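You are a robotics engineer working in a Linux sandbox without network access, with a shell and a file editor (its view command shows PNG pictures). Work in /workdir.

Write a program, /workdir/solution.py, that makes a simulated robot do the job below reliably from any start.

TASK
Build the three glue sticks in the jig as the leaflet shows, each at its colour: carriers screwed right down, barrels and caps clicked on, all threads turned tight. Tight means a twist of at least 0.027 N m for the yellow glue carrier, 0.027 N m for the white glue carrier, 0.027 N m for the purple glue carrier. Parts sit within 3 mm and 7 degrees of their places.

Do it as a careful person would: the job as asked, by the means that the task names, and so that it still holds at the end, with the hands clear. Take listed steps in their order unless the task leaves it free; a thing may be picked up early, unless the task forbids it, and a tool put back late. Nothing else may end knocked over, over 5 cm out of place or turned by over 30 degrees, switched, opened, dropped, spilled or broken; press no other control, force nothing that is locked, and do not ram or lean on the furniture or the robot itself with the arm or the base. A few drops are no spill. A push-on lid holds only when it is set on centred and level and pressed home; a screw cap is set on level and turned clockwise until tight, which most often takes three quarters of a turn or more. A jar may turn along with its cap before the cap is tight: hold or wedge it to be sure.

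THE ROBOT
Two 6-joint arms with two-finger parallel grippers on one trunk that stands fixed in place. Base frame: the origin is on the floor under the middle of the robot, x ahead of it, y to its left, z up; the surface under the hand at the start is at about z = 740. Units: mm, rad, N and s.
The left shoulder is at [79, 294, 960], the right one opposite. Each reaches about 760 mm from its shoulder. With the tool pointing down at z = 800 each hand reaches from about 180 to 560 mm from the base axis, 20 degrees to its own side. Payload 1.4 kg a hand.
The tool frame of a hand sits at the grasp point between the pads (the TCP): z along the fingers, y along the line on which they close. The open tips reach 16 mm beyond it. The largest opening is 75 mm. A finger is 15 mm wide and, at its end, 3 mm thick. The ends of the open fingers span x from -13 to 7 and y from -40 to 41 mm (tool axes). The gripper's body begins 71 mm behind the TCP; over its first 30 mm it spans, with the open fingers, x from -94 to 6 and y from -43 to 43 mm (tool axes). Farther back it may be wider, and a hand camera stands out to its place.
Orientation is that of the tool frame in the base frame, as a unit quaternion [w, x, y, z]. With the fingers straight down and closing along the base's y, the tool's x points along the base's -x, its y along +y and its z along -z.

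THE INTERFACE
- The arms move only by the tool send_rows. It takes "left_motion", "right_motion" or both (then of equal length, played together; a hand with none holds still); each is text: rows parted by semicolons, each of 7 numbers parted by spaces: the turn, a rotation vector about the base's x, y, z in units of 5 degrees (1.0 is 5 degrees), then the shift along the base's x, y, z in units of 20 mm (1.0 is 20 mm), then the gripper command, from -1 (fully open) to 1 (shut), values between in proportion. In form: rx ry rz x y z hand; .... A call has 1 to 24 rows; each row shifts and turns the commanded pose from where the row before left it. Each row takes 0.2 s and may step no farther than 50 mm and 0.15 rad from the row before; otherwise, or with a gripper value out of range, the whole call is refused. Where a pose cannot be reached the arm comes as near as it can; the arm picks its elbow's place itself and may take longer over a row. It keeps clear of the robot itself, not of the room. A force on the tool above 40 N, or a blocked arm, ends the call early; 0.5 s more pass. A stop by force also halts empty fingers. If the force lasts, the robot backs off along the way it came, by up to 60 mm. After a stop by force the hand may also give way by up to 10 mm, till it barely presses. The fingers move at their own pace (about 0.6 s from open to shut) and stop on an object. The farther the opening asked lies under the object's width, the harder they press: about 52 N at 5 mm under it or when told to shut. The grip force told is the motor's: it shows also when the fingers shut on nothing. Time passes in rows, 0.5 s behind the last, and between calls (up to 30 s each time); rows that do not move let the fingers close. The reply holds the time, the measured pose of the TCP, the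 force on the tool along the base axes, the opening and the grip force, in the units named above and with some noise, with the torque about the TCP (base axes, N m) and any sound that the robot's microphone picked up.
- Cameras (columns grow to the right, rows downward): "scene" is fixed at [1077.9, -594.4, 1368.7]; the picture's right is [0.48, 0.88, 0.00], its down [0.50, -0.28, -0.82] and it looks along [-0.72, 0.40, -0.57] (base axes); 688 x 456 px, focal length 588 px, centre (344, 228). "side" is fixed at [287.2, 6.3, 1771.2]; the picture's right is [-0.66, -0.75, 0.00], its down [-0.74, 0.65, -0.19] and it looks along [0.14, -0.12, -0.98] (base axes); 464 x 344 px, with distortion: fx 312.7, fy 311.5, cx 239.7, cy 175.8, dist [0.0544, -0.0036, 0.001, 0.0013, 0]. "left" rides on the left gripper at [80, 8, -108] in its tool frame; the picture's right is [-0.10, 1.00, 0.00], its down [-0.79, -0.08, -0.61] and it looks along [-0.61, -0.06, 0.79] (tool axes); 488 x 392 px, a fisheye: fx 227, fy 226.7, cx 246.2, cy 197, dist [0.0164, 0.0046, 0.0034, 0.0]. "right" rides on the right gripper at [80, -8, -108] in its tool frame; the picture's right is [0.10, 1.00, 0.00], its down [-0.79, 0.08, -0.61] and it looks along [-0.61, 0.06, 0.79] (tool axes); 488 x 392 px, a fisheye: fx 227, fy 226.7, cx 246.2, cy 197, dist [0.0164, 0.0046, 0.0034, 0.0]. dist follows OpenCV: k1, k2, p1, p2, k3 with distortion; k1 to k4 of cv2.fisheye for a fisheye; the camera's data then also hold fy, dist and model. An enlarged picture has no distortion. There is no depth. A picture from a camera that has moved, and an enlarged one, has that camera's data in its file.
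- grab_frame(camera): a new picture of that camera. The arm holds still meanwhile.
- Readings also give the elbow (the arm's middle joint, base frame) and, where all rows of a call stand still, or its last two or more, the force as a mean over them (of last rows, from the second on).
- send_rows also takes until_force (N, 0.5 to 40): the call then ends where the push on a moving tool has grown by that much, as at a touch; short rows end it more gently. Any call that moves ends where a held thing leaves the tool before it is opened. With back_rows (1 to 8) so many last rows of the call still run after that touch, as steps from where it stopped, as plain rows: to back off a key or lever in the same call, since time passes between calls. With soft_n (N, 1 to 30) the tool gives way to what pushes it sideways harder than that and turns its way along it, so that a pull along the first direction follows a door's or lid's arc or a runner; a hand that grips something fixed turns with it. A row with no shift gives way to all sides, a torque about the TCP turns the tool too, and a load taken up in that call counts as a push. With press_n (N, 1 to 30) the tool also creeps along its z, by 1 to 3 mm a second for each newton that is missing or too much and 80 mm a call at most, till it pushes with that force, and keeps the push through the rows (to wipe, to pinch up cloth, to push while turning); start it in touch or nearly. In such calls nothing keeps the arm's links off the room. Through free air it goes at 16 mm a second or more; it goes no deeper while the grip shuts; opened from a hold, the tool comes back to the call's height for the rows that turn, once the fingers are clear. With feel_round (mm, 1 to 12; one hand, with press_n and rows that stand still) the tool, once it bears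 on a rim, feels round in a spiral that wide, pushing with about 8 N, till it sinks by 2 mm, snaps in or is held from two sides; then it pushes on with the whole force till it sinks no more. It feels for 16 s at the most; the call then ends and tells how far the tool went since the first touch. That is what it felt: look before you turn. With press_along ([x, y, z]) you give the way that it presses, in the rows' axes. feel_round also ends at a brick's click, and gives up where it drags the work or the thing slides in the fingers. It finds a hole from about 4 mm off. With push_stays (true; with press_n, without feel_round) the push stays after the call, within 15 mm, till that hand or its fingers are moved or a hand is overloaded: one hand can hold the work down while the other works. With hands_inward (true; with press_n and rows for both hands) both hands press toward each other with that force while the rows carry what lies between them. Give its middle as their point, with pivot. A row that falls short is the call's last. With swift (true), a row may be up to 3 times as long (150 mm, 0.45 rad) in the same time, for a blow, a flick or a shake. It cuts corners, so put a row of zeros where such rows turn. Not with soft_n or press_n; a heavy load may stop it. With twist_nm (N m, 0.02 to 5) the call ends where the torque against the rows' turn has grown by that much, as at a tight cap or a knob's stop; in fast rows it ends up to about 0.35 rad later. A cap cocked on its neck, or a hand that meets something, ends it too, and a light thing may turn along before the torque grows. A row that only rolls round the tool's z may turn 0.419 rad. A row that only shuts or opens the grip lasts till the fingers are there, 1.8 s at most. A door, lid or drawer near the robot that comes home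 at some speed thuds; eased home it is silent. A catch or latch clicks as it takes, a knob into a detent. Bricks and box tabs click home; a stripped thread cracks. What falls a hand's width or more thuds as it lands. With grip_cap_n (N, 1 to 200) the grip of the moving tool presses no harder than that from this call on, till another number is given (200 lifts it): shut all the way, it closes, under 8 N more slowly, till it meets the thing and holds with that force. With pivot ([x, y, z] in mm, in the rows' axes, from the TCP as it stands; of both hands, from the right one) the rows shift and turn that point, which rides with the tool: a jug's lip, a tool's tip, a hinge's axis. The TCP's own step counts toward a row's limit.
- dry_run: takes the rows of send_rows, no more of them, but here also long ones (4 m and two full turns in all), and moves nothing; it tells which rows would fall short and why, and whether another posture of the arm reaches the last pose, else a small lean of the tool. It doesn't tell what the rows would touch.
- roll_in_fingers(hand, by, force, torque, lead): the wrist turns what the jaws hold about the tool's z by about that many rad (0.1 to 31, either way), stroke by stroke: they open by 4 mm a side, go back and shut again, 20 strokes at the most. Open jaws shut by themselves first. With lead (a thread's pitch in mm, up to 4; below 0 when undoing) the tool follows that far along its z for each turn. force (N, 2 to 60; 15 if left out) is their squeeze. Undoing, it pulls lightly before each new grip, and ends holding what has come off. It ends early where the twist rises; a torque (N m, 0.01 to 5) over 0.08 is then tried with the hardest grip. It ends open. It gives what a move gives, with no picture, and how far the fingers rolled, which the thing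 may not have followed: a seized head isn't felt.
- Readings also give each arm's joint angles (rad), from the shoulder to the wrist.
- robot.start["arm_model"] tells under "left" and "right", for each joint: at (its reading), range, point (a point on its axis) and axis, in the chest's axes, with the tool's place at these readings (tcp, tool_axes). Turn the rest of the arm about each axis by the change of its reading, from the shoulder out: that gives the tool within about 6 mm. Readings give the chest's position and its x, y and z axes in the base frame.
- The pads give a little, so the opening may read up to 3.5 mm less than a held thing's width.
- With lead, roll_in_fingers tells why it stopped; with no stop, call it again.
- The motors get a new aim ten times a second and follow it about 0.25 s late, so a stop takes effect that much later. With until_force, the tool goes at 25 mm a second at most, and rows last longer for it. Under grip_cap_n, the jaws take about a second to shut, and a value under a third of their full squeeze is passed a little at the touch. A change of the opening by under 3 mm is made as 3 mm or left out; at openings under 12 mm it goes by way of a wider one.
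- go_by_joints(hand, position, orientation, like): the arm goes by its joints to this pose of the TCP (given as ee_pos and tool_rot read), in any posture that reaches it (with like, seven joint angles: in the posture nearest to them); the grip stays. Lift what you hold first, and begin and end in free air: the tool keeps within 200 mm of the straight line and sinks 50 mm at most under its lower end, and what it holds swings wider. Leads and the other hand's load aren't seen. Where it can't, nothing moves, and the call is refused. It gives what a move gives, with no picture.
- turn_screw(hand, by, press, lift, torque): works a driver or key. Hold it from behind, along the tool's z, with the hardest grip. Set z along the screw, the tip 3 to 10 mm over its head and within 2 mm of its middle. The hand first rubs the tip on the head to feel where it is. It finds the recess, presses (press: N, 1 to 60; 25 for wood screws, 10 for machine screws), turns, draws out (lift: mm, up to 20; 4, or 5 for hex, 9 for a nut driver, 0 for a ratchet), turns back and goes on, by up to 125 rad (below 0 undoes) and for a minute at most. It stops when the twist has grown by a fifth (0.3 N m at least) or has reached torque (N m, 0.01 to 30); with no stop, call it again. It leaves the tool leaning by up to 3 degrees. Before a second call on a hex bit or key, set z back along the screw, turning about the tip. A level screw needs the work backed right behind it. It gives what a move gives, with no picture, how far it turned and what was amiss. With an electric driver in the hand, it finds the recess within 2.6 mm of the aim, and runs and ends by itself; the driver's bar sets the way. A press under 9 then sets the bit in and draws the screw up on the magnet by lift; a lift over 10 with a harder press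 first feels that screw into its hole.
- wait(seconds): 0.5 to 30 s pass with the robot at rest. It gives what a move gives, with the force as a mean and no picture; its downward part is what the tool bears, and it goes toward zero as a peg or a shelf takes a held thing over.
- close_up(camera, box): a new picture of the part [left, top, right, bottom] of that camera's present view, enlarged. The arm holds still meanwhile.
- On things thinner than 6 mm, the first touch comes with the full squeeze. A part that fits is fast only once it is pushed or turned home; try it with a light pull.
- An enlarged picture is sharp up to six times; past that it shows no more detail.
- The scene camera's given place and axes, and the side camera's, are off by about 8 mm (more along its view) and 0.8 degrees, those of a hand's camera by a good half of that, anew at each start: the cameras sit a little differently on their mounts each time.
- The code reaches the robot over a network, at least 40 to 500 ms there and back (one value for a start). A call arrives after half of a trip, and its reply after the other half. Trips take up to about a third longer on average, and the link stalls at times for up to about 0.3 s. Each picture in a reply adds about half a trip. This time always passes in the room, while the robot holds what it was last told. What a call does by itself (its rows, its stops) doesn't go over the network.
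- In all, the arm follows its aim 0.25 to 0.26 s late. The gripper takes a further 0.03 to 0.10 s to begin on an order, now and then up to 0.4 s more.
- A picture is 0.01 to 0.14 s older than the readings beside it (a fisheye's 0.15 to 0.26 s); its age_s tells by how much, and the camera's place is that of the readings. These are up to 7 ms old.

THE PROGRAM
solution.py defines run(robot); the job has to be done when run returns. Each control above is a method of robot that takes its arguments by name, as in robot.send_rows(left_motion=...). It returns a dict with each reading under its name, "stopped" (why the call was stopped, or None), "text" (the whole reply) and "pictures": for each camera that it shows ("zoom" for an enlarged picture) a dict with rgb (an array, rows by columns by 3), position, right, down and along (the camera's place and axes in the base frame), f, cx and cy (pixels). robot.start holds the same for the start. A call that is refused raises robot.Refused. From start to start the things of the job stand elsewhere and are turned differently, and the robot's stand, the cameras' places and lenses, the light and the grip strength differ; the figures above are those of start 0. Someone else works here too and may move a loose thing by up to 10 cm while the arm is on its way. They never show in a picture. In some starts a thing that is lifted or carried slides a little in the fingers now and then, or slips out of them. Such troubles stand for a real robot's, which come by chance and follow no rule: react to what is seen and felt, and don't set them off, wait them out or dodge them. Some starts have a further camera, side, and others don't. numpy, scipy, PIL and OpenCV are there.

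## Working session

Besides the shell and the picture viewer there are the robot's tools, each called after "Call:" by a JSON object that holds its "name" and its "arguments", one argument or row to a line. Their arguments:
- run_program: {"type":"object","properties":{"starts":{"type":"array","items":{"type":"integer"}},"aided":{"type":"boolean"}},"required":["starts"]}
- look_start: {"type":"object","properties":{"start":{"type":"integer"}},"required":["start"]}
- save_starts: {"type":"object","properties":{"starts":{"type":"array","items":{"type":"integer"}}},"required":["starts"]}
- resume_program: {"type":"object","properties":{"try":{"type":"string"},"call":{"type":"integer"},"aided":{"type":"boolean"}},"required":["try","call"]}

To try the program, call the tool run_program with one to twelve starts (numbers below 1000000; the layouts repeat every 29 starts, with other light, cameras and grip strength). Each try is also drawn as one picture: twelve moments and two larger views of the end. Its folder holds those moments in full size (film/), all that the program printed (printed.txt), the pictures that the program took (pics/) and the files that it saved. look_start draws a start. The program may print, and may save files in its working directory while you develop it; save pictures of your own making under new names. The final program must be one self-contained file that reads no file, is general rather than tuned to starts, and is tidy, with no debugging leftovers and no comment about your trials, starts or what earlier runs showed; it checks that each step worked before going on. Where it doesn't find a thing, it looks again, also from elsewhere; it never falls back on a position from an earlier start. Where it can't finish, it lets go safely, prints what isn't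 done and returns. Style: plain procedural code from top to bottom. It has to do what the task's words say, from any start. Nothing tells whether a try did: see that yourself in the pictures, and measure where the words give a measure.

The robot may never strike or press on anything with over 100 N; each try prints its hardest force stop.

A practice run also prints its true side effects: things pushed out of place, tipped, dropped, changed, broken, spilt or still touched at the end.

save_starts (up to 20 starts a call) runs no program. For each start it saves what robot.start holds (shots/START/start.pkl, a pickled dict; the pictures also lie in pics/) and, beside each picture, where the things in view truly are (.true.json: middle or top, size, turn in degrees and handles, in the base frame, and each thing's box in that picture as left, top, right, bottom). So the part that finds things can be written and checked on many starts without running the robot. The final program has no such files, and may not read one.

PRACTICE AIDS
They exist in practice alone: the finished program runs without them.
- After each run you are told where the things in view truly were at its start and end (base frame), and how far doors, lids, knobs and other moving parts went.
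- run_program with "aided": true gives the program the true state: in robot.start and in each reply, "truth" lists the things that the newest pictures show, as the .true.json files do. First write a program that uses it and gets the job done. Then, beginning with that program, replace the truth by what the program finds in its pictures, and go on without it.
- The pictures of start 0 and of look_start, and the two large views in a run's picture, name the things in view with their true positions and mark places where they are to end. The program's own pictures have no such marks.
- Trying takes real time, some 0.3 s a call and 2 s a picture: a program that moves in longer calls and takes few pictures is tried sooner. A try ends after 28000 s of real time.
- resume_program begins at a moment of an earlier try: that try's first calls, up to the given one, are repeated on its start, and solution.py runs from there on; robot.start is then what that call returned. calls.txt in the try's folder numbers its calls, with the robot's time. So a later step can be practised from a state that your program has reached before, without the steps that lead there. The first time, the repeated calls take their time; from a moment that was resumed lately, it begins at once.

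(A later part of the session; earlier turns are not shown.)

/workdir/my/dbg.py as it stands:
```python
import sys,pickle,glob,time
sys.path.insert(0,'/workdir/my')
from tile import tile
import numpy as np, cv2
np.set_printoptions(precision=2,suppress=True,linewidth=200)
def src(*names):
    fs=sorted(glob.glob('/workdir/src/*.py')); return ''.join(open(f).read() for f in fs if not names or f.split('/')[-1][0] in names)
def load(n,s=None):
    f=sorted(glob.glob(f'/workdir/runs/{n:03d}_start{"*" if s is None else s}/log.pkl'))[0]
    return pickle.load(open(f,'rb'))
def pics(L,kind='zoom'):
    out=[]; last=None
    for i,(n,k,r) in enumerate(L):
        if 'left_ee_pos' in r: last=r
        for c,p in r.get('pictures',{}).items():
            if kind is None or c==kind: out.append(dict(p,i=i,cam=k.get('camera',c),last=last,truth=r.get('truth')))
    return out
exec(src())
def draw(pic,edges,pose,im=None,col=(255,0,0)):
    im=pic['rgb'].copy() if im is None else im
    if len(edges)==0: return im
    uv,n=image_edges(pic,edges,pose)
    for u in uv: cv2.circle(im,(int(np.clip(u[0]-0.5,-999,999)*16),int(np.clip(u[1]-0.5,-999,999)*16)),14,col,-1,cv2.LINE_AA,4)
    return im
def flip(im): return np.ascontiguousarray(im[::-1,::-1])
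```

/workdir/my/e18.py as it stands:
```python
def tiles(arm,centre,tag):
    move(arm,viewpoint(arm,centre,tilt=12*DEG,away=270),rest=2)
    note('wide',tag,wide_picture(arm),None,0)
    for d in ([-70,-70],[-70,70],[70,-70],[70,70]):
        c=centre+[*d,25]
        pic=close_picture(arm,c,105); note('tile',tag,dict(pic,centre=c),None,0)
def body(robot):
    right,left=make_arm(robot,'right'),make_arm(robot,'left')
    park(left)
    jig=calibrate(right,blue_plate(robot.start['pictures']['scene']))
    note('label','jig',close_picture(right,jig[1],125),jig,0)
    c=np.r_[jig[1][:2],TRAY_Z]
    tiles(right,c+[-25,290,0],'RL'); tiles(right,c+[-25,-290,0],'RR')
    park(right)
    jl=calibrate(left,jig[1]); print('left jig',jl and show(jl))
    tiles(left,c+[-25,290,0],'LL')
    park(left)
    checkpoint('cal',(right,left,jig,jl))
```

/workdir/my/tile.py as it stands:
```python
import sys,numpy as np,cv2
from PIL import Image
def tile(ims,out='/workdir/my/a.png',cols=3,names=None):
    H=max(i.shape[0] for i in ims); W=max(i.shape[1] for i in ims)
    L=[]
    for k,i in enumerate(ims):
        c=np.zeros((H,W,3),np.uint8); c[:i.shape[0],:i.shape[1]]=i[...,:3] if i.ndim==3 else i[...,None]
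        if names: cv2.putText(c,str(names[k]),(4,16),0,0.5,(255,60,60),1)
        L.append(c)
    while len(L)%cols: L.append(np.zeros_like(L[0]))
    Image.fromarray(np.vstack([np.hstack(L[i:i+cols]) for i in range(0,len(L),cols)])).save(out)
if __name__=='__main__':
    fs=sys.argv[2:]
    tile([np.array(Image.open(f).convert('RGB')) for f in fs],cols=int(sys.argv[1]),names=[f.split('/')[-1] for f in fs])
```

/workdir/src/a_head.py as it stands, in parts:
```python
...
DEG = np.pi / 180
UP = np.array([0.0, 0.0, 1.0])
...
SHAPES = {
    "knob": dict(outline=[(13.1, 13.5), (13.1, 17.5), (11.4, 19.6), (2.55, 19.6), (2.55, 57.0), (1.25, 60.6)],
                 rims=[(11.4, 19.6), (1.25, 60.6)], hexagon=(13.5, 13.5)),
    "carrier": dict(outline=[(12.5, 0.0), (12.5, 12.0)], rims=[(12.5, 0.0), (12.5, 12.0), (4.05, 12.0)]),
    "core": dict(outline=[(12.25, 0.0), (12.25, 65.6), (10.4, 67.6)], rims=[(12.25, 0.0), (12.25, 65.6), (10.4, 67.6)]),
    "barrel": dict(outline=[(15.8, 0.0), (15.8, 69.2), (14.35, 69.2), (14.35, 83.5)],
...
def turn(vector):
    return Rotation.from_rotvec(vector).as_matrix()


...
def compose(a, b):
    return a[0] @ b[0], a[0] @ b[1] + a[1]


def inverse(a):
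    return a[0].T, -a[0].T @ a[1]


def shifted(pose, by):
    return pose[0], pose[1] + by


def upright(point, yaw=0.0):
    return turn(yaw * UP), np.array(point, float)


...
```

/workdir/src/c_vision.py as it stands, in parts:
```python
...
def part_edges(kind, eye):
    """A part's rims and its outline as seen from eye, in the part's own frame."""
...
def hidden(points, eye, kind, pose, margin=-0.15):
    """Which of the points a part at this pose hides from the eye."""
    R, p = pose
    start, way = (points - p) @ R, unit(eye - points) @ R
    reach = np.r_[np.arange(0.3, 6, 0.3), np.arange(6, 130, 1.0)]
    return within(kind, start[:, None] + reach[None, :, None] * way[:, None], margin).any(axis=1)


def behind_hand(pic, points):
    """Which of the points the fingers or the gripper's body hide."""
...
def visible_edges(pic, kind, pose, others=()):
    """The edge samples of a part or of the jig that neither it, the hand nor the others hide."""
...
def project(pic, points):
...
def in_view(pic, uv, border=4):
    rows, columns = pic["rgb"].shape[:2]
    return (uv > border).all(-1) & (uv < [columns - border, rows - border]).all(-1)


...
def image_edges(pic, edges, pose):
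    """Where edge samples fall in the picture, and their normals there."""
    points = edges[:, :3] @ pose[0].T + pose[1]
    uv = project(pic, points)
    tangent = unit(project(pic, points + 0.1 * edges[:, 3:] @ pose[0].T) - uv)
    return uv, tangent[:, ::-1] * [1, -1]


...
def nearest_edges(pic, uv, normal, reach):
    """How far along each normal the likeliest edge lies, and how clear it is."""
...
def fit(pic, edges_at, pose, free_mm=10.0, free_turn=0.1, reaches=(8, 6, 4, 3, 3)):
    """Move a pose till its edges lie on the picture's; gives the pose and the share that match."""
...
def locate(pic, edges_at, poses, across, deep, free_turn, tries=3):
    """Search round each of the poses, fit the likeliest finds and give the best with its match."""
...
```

View /workdir/my/a.png

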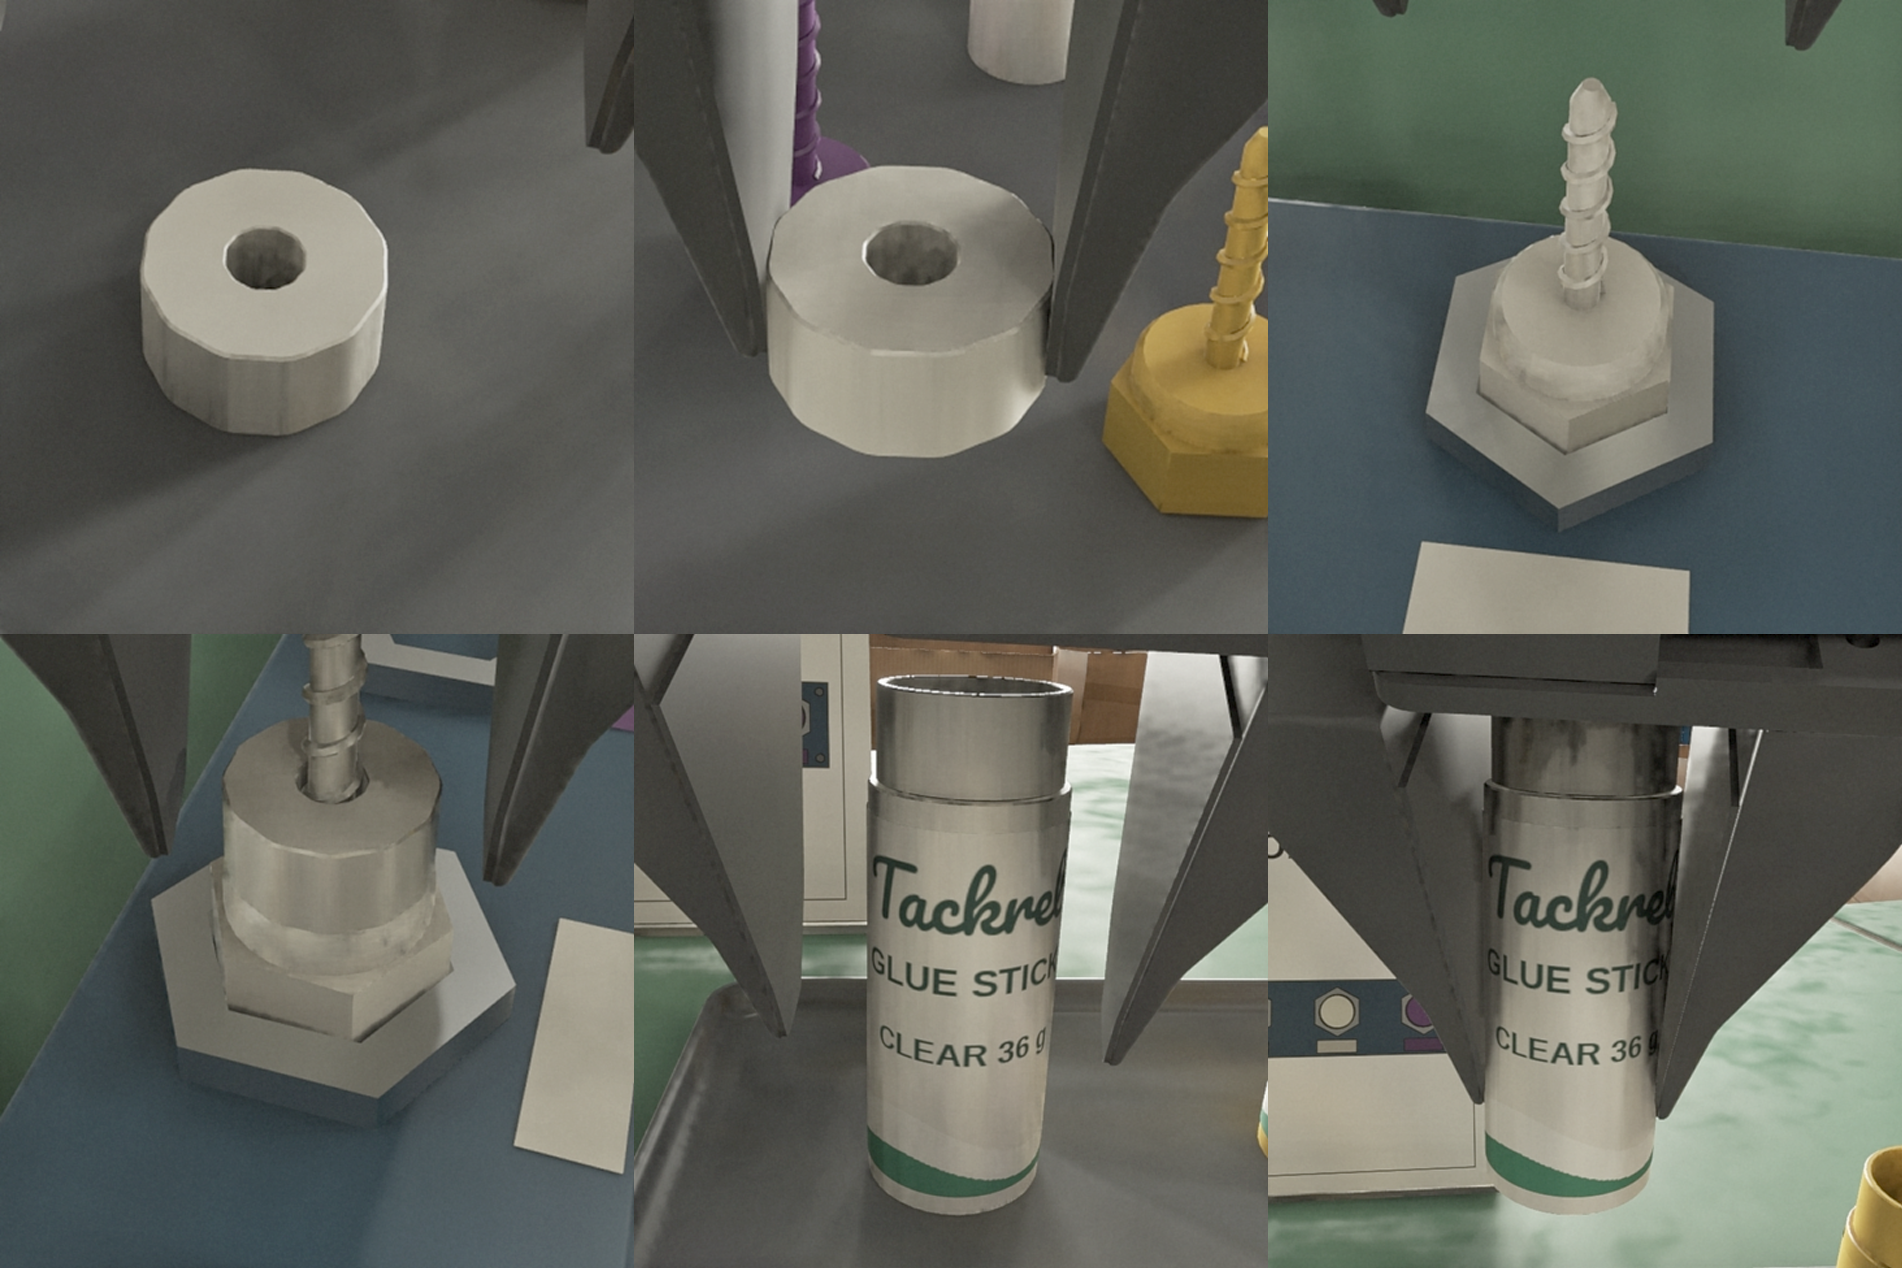

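```bash
cd /workdir/my && cat > sf2.py <<'E'
from dbg import *
def L(r,s=None): return pickle.load(open(glob.glob('/workdir/runs/%03d_start%s/notes.pkl'%(r,'*' if s is None else s))[0],'rb'))
PAR={'knob':(np.array([13.5,13.9,13.01,18.01,11.4,20.01,2.55,57.02,1.21,61.]),[],lambda g:dict(outline=[(g[2],g[1]),(g[2],g[3]),(g[4],g[5]),(g[6],g[5]),(g[6],g[7]),(g[8],g[9])],rims=[(g[4],g[5]),(g[8],g[9])],hexagon=(g[0],g[1]))),
'carrier':(np.array([12.15,12.01,4.01]),[],lambda g:dict(outline=[(g[0],0),(g[0],g[1])],rims=[(g[0],0),(g[0],g[1]),(g[2],g[1])])),
'core':(np.array([12.25,65.61,10.4,67.6]),[],lambda g:dict(outline=[(g[0],0),(g[0],g[1]),(g[2],g[3])],rims=[(g[0],0),(g[0],g[1]),(g[2],g[3])])),
'barrel':(np.array([15.7,69.21,14.3,83.5,13.1,4.0]),[],lambda g:dict(outline=[(g[0],0),(g[0],g[1]),(g[2],g[1]),(g[2],g[3])],rims=[(g[0],0),(g[0],g[5]),(g[0],g[1]),(g[2],g[3]),(g[4],g[3])])),
'cap':(np.array([16.5,27.76,15.5,28.75]),[],lambda g:dict(outline=[(g[0],0),(g[0],g[1]),(g[2],g[3])],rims=[(g[0],0),(g[0],g[1]),(g[2],g[3])]))}
def shapefit(kind,obs,g=None,show=True):
    """obs: [pic, pose, free_mm, free_turn]; pose is the prior mean"""
    g0,fixed,make=PAR[kind]; g=g0 if g is None else g
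    cur=[o[1] for o in obs]
    for rep in range(7):
        SHAPES[kind]=make(g); H=np.zeros((len(g),)*2); b=np.zeros(len(g)); qs=[]
        for k,(p,pose0,fm,ft) in enumerate(obs):
            pose,q=fit(p,lambda s:visible_edges(p,kind,s),cur[k],fm,ft,reaches=(6,4,3,3)); 
            fm3=np.broadcast_to(fm,3); cur[k]=(pose[0],np.where(fm3<0.5,pose0[1],pose[1])); qs.append(q)
            if q<0.4: continue
            R,t=cur[k]; eye=R.T@(p['position']-t); E=part_edges(kind,eye); P=E[:,:3]@R.T+t
            uv,n=image_edges(p,E,cur[k]); ok=~hidden(P,p['position'],kind,cur[k])&in_view(p,uv)&~behind_hand(p,P)
            if 'floor' in p: ok&=P[:,2]>p['floor']
            off,w=nearest_edges(p,uv[ok],n[ok],6 if rep<3 else 3); w=w/(1+(off/(3 if rep<3 else 1.2))**2)**2
            f=lambda E,R,t:((project(p,E[ok,:3]@R.T+t)-uv[ok])*n[ok]).sum(1)
            Jp=np.array([f(E,R,t+1e-3*e)/1e-3 for e in np.eye(3)]+[f(E,turn(1e-5*e)@R,t)/1e-5 for e in np.eye(3)]).T
            Jg=[]
            for e in np.eye(len(g)):
                SHAPES[kind]=make(g+1e-6*e); Jg.append(f(part_edges(kind,eye),R,t)/1e-6)
            SHAPES[kind]=make(g); Jg=np.array(Jg).T
            A=Jp.T@(w[:,None]*Jp)+np.diag(1/np.r_[fm3,np.broadcast_to(ft,3)]**2); W=np.diag(w)-(w[:,None]*Jp)@np.linalg.solve(A,Jp.T*w)
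            H+=Jg.T@W@Jg; b+=Jg.T@W@off
        pr=np.full(len(g),3.); pr[fixed]=1e9
        g=g+np.linalg.solve(H+np.diag(pr),b)
    SHAPES[kind]=make(g)
    print(kind,g,np.array(qs))
    for (p,pose0,fm,ft),c in zip(obs,cur):
        if show and np.min(fm)<0.5:
            fr,q=fit(p,lambda s:visible_edges(p,kind,s),c,10,[0.01,0.01,0.01]); print('   h %.2f'%(c[1][2]-p['base'][1][2]),'free',fr[1]-c[1],'%.2f'%q)
    return g,cur
def on_axis(pic,kind,h,jig,oth=(),free_h=10):
    base=jig
    for _ in range(2):
        others=[('knob',base),(kind,shifted(base,UP*h))]+[(k,shifted(base,UP*z)) for k,z in oth]
        base,m=locate(pic,lambda at:visible_edges(pic,'jig',at,others),[base],6,6,0.005)
    pic['base']=base; pic['floor']=base[1][2]+5.6
    return [pic,shifted(base,UP*h),[0.02,0.02,free_h],[0.002,0.002,0.01]]
if __name__=='__main__':
    jig=upright([513,-302.5,752.5],-0.5*DEG)
    ims=[]
    N=L(12);M=L(14)
    obs=[on_axis(n[2],'knob',0,jig,free_h=0.02) for n in (M[0],M[2],M[4],N[20])]+[[n[2],n[3],10,0.1] for n in N[0:8:2]]
    g,cur=shapefit('knob',obs); ims+=[flip(draw(o[0],visible_edges(o[0],'knob',c),c)) for o,c in list(zip(obs,cur))[2:5]]
    obs=[on_axis(n[2],'carrier',n[3][1][2]-752.5+3.7,jig) for n in L(16)+L(15)[4::2]]+[[n[2],n[3],10,0.01] for n in M[6:9]]
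    g,cur=shapefit('carrier',obs)
    obs=[on_axis(n[2],'core',32.2,jig) for n in L(18)[10:]]+[[n[2],n[3],10,0.01] for n in L(18)[:3]]
    g,cur=shapefit('core',obs)
    obs=[on_axis(n[2],'barrel',14.2,jig) for n in L(22)[16:]]+[[n[2],n[3],10,0.01] for n in L(22)[:2]]
    g,cur=shapefit('barrel',obs); ims+=[flip(draw(o[0],visible_edges(o[0],'barrel',c),c)) for o,c in list(zip(obs,cur))[3:6]]
    obs=[on_axis(n[2],'cap',83.4,jig,[('barrel',14)]) for n in L(23)[-4:]]+[[n[2],n[3],10,0.01] for n in L(24)[2:5]]
    g,cur=shapefit('cap',obs)
    tile(ims)
E
python3 sf2.py
```

```text
knob [13.54 13.22 12.87 18.01 11.45 19.3   2.65 57.02  1.09 60.95] [0.69 0.61 0.61 0.41 0.89 0.87 0.84 0.88]
   h 0.00 free [ 0.12 -0.15 -0.04] 0.72
   h 0.00 free [ 1.09 -0.13 -1.  ] 0.65
   h 0.00 free [ 0.82 -0.16 -0.94] 0.68
   h 0.00 free [1.17 0.09 0.04] 0.72
carrier [12.12 11.72  4.  ] [0.69 0.68 0.64 0.66 0.71 0.74 0.66 0.67 0.69 0.68 0.68 0.68 0.8  0.71 0.69 0.76 0.71 0.79 0.67 0.78]
   h 33.23 free [ 0.11 -0.03 -0.02] 0.71
   h 33.28 free [ 0.04 -0.34  0.27] 0.67
   h 30.16 free [-0.08  0.3   0.31] 0.76
   h 30.15 free [ 0.05 -0.5   0.45] 0.78
   h 27.11 free [-0.02  0.45  0.39] 0.85
   h 27.10 free [-0.09 -0.34  0.32] 0.79
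   h 23.94 free [0.1  0.17 0.1 ] 0.75
   h 24.02 free [ 0.11 -0.45  0.38] 0.76
   h 20.89 free [-0.12  0.54  0.47] 0.73
   h 20.87 free [-0.03  0.21 -0.19] 0.69
   h 19.70 free [-0.06  0.23  0.23] 0.71
   h 41.45 free [ 0.32 -0.22 -0.3 ] 0.70
   h 41.53 free [-0.06 -0.04  0.08] 0.80
   h 39.34 free [-0.4   0.58  0.6 ] 0.72
   h 38.68 free [ 0.22 -0.39 -0.36] 0.69
   h 37.67 free [-0.16 -0.08  0.21] 0.79
   h 35.75 free [-0.27  0.39  0.37] 0.84
core [12.26 65.97 10.44 67.98] [0.87 0.9  0.76 0.88 0.92 0.97 0.96]
   h 31.91 free [ 0.27  0.5  -0.26] 0.91
   h 31.83 free [ 0.3   0.28 -0.37] 0.90
   h 31.25 free [0.29 0.7  0.36] 0.92
   h 31.84 free [-0.59  0.43  0.21] 0.90
barrel [15.73 69.78 14.28 83.32 13.09  3.46] [0.89 0.85 0.88 0.84 0.89 0.89]
   h 14.03 free [-0.03  0.09  0.07] 0.88
   h 14.03 free [-0.02  0.02 -0.01] 0.85
   h 13.98 free [-0.02  0.13  0.2 ] 0.88
   h 14.02 free [-0.3   0.01  0.42] 0.84
cap [16.6  27.91 15.58 28.93] [0.79 0.81 0.75 0.65 0.99 0.92 0.9 ]
   h 83.42 free [ 0.22  0.09 -0.15] 0.79
   h 83.20 free [ 0.18 -0.16  0.04] 0.80
   h 83.21 free [ 0.29  0.16 -0.07] 0.75
   h 83.42 free [ 0.   -0.02  0.05] 0.67
```

View /workdir/my/a.png

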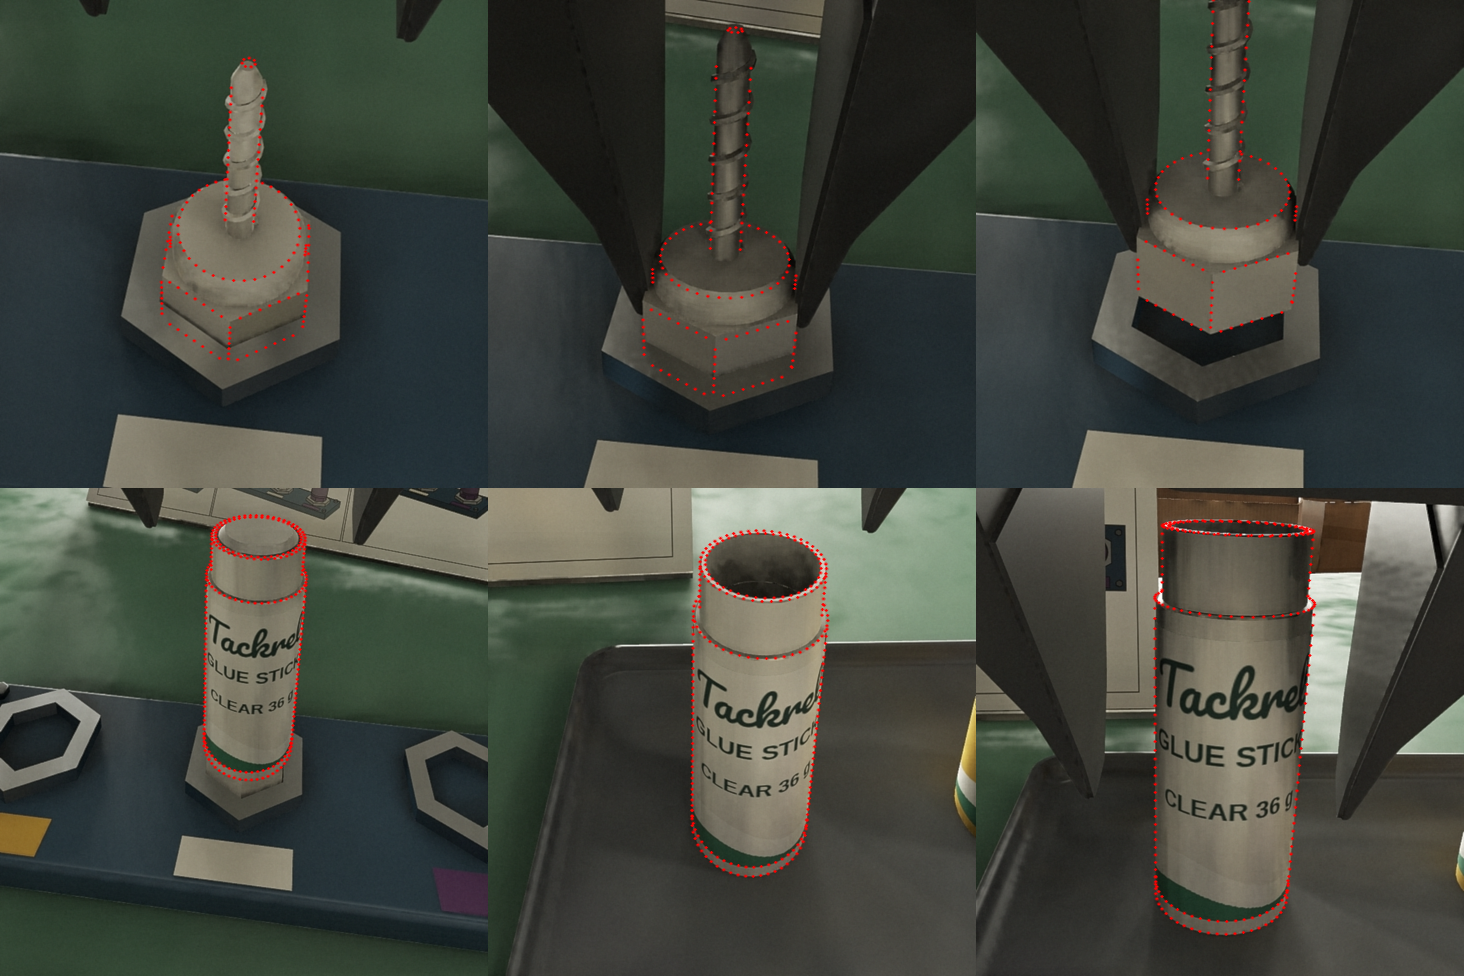

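```bash
cd /workdir/my && cat > t2.py <<'E'
from sf2 import *
jig=upright([513,-302.5,752.5],-0.5*DEG)
N=L(12);M=L(14)
obs=[on_axis(n[2],'knob',0.5,jig,free_h=3) for n in (M[0],M[2],M[4])]+[[n[2],n[3],10,0.1] for n in N[0:8:2]]
K=L(11); print([(n[0],n[1]) for n in K])
obs+=[[n[2],n[3],10,0.1] for n in K if n[1]=='knob']
g,cur=shapefit('knob',obs)
for o,c in zip(obs,cur): print(compose(inverse(o[0]['tool']),c)[1])
ims=[cv2.resize(flip(draw(o[0],visible_edges(o[0],'knob',c),c)),None,fx=1.3,fy=1.3) for o,c in list(zip(obs,cur))[1:10:3]]
tile(ims)
E
python3 t2.py
```

```text
[('gauge', 'knob'), ('gauge', 'knob'), ('gauge', 'knob'), ('gauge', 'knob'), ('gauge', 'knob'), ('gauge', 'knob'), ('jig', 'jig'), ('gauge', 'knob'), ('jig', 'jig'), ('gauge', 'knob'), ('jig', 'jig')]
knob [13.49 12.93 13.02 18.01 11.39 18.95  2.64 57.02  1.17 59.99] [0.7  0.66 0.61 0.9  0.84 0.88 0.9  0.82 0.86 0.87 0.88 0.92 0.85 0.93 0.9 ]
   h 0.41 free [ 0.01 -0.18  0.03] 0.73
   h 0.35 free [-0.04 -0.18  0.09] 0.67
   h 0.35 free [ 0.04 -0.2   0.02] 0.60
[ 5.73  8.2  22.81]
[15.47  0.85 52.13]
[25.35  1.24 83.88]
[ 5.45  0.03 21.52]
[ 5.45  0.04 21.5 ]
[ 5.5   0.07 21.41]
[ 5.53  0.05 21.4 ]
[27.53  0.31 78.11]
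[13.1   0.55 46.93]
[ 5.68  0.02 22.08]
[ 5.42  0.03 21.57]
[ 5.4   0.02 21.58]
[ 5.44  0.06 21.56]
[ 5.47  0.06 21.53]
[ 5.45  0.04 21.54]
```

View /workdir/my/a.png

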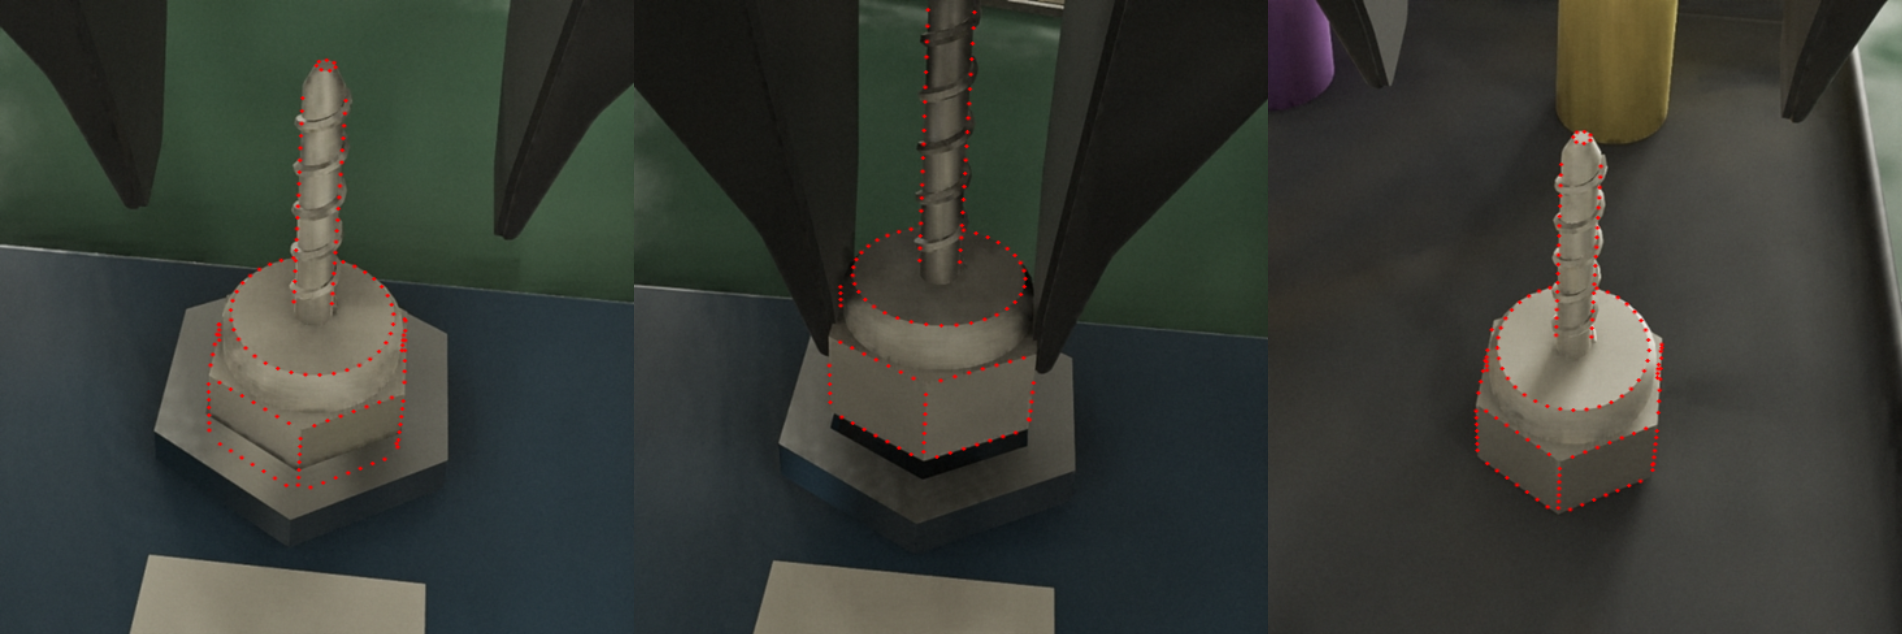

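```bash
cd /workdir; for d in runs/025* runs/024* runs/016*; do echo $d $(stat -c '%w' $d/out.txt | cut -c12-19) $(stat -c '%y' $d/out.txt $d/log.pkl $d/film.png $d/calls.txt| cut -c12-19); done; stat -c '%y' my/e18.py my/e17.py; du -sh runs/025_start3 runs; df -h . | tail -1; ls runs/025_start3; cat runs/025_start3/printed.txt | head -5; cat runs/015*/out.txt | cut -c1-170 | head -50
```

```text
runs/025_start10 13:24:33 13:25:58 13:25:58 00:00:00 00:00:00
runs/025_start12 13:24:34 13:25:53 13:25:53 00:00:00 00:00:00
runs/025_start14 13:24:32 13:25:50 13:25:50 00:00:00 00:00:00
runs/025_start16 13:24:56 13:26:10 13:26:10 00:00:00 00:00:00
runs/025_start21 13:24:58 13:26:19 13:26:19 00:00:00 00:00:00
runs/025_start3 13:24:57 13:26:15 13:26:15 00:00:00 00:00:00
runs/025_start5 13:24:55 13:26:21 13:26:21 00:00:00 00:00:00
runs/025_start7 13:24:34 13:25:53 13:25:53 00:00:00 00:00:00
runs/024_start3 13:19:08 13:20:36 13:20:36 00:00:00 00:00:00
runs/016_start3 12:45:25 12:47:10 12:47:10 00:00:00 00:00:00
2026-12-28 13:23:53.668071776 +0000
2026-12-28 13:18:55.492283311 +0000
52M	runs/025_start3
2.3G	runs
/dev/vda        252G  4.4G   77G   6% /
calls.txt
ck_cal.pkl
film
film.png
log.pkl
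notes.pkl
out.txt
pics
printed.txt
solution.py
   LOOK carrier rel [ 3.02  0.25 41.19] [0.03 0.03] on axis 42.32 m 0.91 0.81 0.19 base [ 512.23 -302.9   751.56] tool [ 3.75 -0.09 18.98]
[(-120, False), (-100, np.True_), (-80, np.True_), (-60, np.True_), (-40, np.True_), (-20, np.True_), (0, np.True_), (20, np.True_), (40, np.True_), (60, np.True_), (80, 
  [2 115s] send_rows r {} [518.0, -299.2, 813.6] F [-5.4, -0.3, 2.3] T [-0.03, -0.03, 0.02] op 23.9 10.3  
   LOOK carrier rel [ 2.22 -2.07 40.23] [0.52 0.14] on axis 40.80 m 0.97 0.90 0.14 base [ 512.72 -302.13  752.17] tool [ 3.85 -0.12 19.6 ]
  [4 116s] send_rows r {} [518.3, -298.4, 815.0] F [-4.5, -1.0, 1.1] T [-0.05, -0.01, 0.01] op 23.9 10.5  
  [5 117s] send_rows r {} [517.1, -297.7, 813.8] F [1.1, 0.2, -0.4] T [-0.04, -0.02, 0.01] op 35.8 0.1  
   LOOK carrier rel [ 1.97 -1.63 40.52] [-0.04 -0.2 ] on axis 42.37 m 0.95 0.88 0.45 base [ 512.79 -301.79  752.96] tool [ 2.08  0.42 17.97]
  [7 123s] send_rows r {} [521.2, -301.0, 816.2] F [-1.2, 0.9, 1.2] T [0.0, 0.08, -0.06] op 35.8 0.1  
   LOOK carrier rel [ 1.25  2.42 40.76] [-0.79  0.49] on axis 40.66 m 0.96 0.84 0.17 base [ 512.9  -303.13  752.61] tool [ 4.21 -1.31 22.12]
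  [9 125s] send_rows r {'grip_cap_n': 15} [520.7, -300.8, 815.0] F [2.0, 0.2, 0.6] T [0.02, -0.08, 0.1] op 23.8 13.9  
  [10 130s] send_rows r {} [517.7, -298.2, 811.3] F [-3.6, -1.5, 2.4] T [0.0, 0.03, 0.04] op 23.8 13.6  
   LOOK carrier rel [ 2.42 -2.27 38.41] [0.78 0.56] on axis 38.05 m 0.97 0.86 0.19 base [ 512.75 -301.91  752.42] tool [ 3.3  -0.14 20.27]
  [12 131s] send_rows r {} [517.7, -298.1, 812.2] F [1.9, 0.4, 1.1] T [-0.01, 0.0, 0.03] op 23.8 13.7  
  [13 132s] send_rows r {} [515.4, -298.2, 810.3] F [0.2, -0.7, -1.6] T [-0.04, -0.03, -0.02] op 35.6 0.2  
   LOOK carrier rel [ 2.09 -1.62 38.76] [-0.23 -0.06] on axis 38.85 m 0.97 0.83 0.20 base [ 512.7  -302.92  753.32] tool [ 0.02  1.26 18.35]
  [15 138s] send_rows r {} [520.8, -301.5, 812.4] F [-1.0, -0.1, 1.0] T [-0.05, 0.0, -0.03] op 35.6 0.0  
   LOOK carrier rel [ 1.79  2.35 38.7 ] [-0.34 -0.24] on axis 38.75 m 0.96 0.85 0.22 base [ 512.66 -302.37  752.52] tool [ 2.72 -0.59 20.28]
  [17 139s] send_rows r {'grip_cap_n': 15} [520.4, -301.6, 812.3] F [3.7, -0.6, 2.5] T [-0.01, 0.05, -0.01] op 23.4 14.4  
  [18 145s] send_rows r {} [516.9, -297.8, 809.2] F [2.2, 0.0, 6.2] T [-0.01, 0.04, 0.01] op 23.4 14.9  
   LOOK carrier rel [ 2.11 -1.88 36.72] [0.62 0.5 ] on axis 36.10 m 0.98 0.89 0.13 base [ 512.41 -302.3   751.79] tool [ 2.5  -0.31 20.64]
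  [20 146s] send_rows r {} [517.3, -297.2, 810.0] F [-5.5, -1.3, 1.6] T [-0.02, -0.01, 0.04] op 23.4 15.2  
  [21 147s] send_rows r {} [517.3, -297.3, 809.7] F [-2.8, -0.5, 1.3] T [-0.02, 0.0, 0.04] op 36.4 0.0  
   LOOK carrier rel [ 1.7  -1.67 37.06] [0.37 0.96] on axis 37.05 m 0.97 0.80 0.22 base [ 512.57 -302.19  752.49] tool [ 1.77 -0.57 19.63]
  [23 152s] send_rows r {} [519.8, -301.0, 809.6] F [-2.9, 0.2, -0.1] T [-0.04, 0.02, -0.01] op 36.4 0.0  
   LOOK carrier rel [ 1.6   2.09 36.95] [-0.76  0.56] on axis 37.55 m 0.94 0.83 0.17 base [ 512.44 -303.15  753.07] tool [ 2.73 -2.12 18.7 ]
  [25 154s] send_rows r {'grip_cap_n': 15} [521.1, -301.6, 809.3] F [-2.9, 0.1, -0.4] T [0.0, -0.05, 0.0] op 23.6 9.4  
  [26 159s] send_rows r {} [517.8, -298.2, 805.8] F [-3.4, -0.7, -0.6] T [0.02, -0.05, 0.04] op 23.6 9.5  
   LOOK carrier rel [ 2.35 -2.52 35.52] [0.73 0.57] on axis 35.93 m 0.95 0.77 0.12 base [ 512.7  -301.97  752.63] tool [ 2.28  0.   16.75]
  [28 160s] send_rows r {} [517.8, -297.7, 807.2] F [-1.8, -1.2, 0.8] T [0.02, -0.05, 0.06] op 23.6 9.1  
  [29 161s] send_rows r {} [517.3, -297.3, 807.6] F [2.4, -0.9, -0.3] T [-0.04, -0.01, 0.0] op 36.5 0.0  
   LOOK carrier rel [ 2.07 -2.07 34.83] [-0.18  0.01] on axis 35.42 m 0.96 0.80 0.23 base [ 512.95 -301.56  753.13] tool [ 1.64 -0.03 18.6 ]
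  [31 167s] send_rows r {} [520.0, -301.5, 807.9] F [-3.8, 0.7, -0.1] T [-0.01, -0.02, -0.03] op 36.5 0.0  
   LOOK carrier rel [ 1.37  1.9  35.34] [-0.72  0.88] on axis 37.20 m 0.95 0.77 0.45 base [ 512.68 -302.53  753.27] tool [ 1.79 -1.49 17.4 ]
  [33 169s] send_rows r {'grip_cap_n': 15} [520.5, -301.8, 808.1] F [-1.8, 0.2, 0.0] T [-0.04, -0.04, -0.04] op 23.8 12.3  
  [34 174s] send_rows r {} [517.4, -297.4, 805.7] F [-3.7, 0.8, 1.4] T [0.05, -0.04, 0.0] op 23.8 12.8  
   LOOK carrier rel [ 2.35 -2.07 32.87] [-0.41  0.03] on axis 32.75 m 0.96 0.74 0.16 base [ 512.63 -301.78  752.37] tool [ 2.57 -0.26 19.65]
  [36 175s] send_rows r {} [517.3, -297.8, 805.9] F [2.4, -0.1, 1.5] T [0.03, -0.01, 0.05] op 23.8 12.3  
  [37 176s] send_rows r {} [515.7, -298.0, 804.3] F [2.3, -0.2, -0.9] T [-0.03, 0.01, 0.02] op 35.6 0.0  
   LOOK carrier rel [ 1.93 -1.82 33.25] [0.47 0.48] on axis 35.03 m 0.97 0.82 0.38 base [ 512.74 -302.78  753.01] tool [-0.26  0.73 16.44]
  [39 182s] send_rows r {} [521.0, -301.5, 808.6] F [-0.5, 0.3, -0.4] T [0.0, 0.01, 0.01] op 35.6 0.1  
   LOOK carrier rel [ 1.5   2.24 33.14] [-0.55  0.6 ] on axis 33.92 m 0.92 0.75 0.23 base [ 512.49 -303.03  753.04] tool [ 3.59 -0.88 20.95]
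  [41 184s] send_rows r {'grip_cap_n': 15} [521.1, -301.5, 808.3] F [-0.1, 0.5, 0.4] T [-0.03, -0.01, -0.01] op 23.8 13.8  
CHECKPOINT five call 147
```

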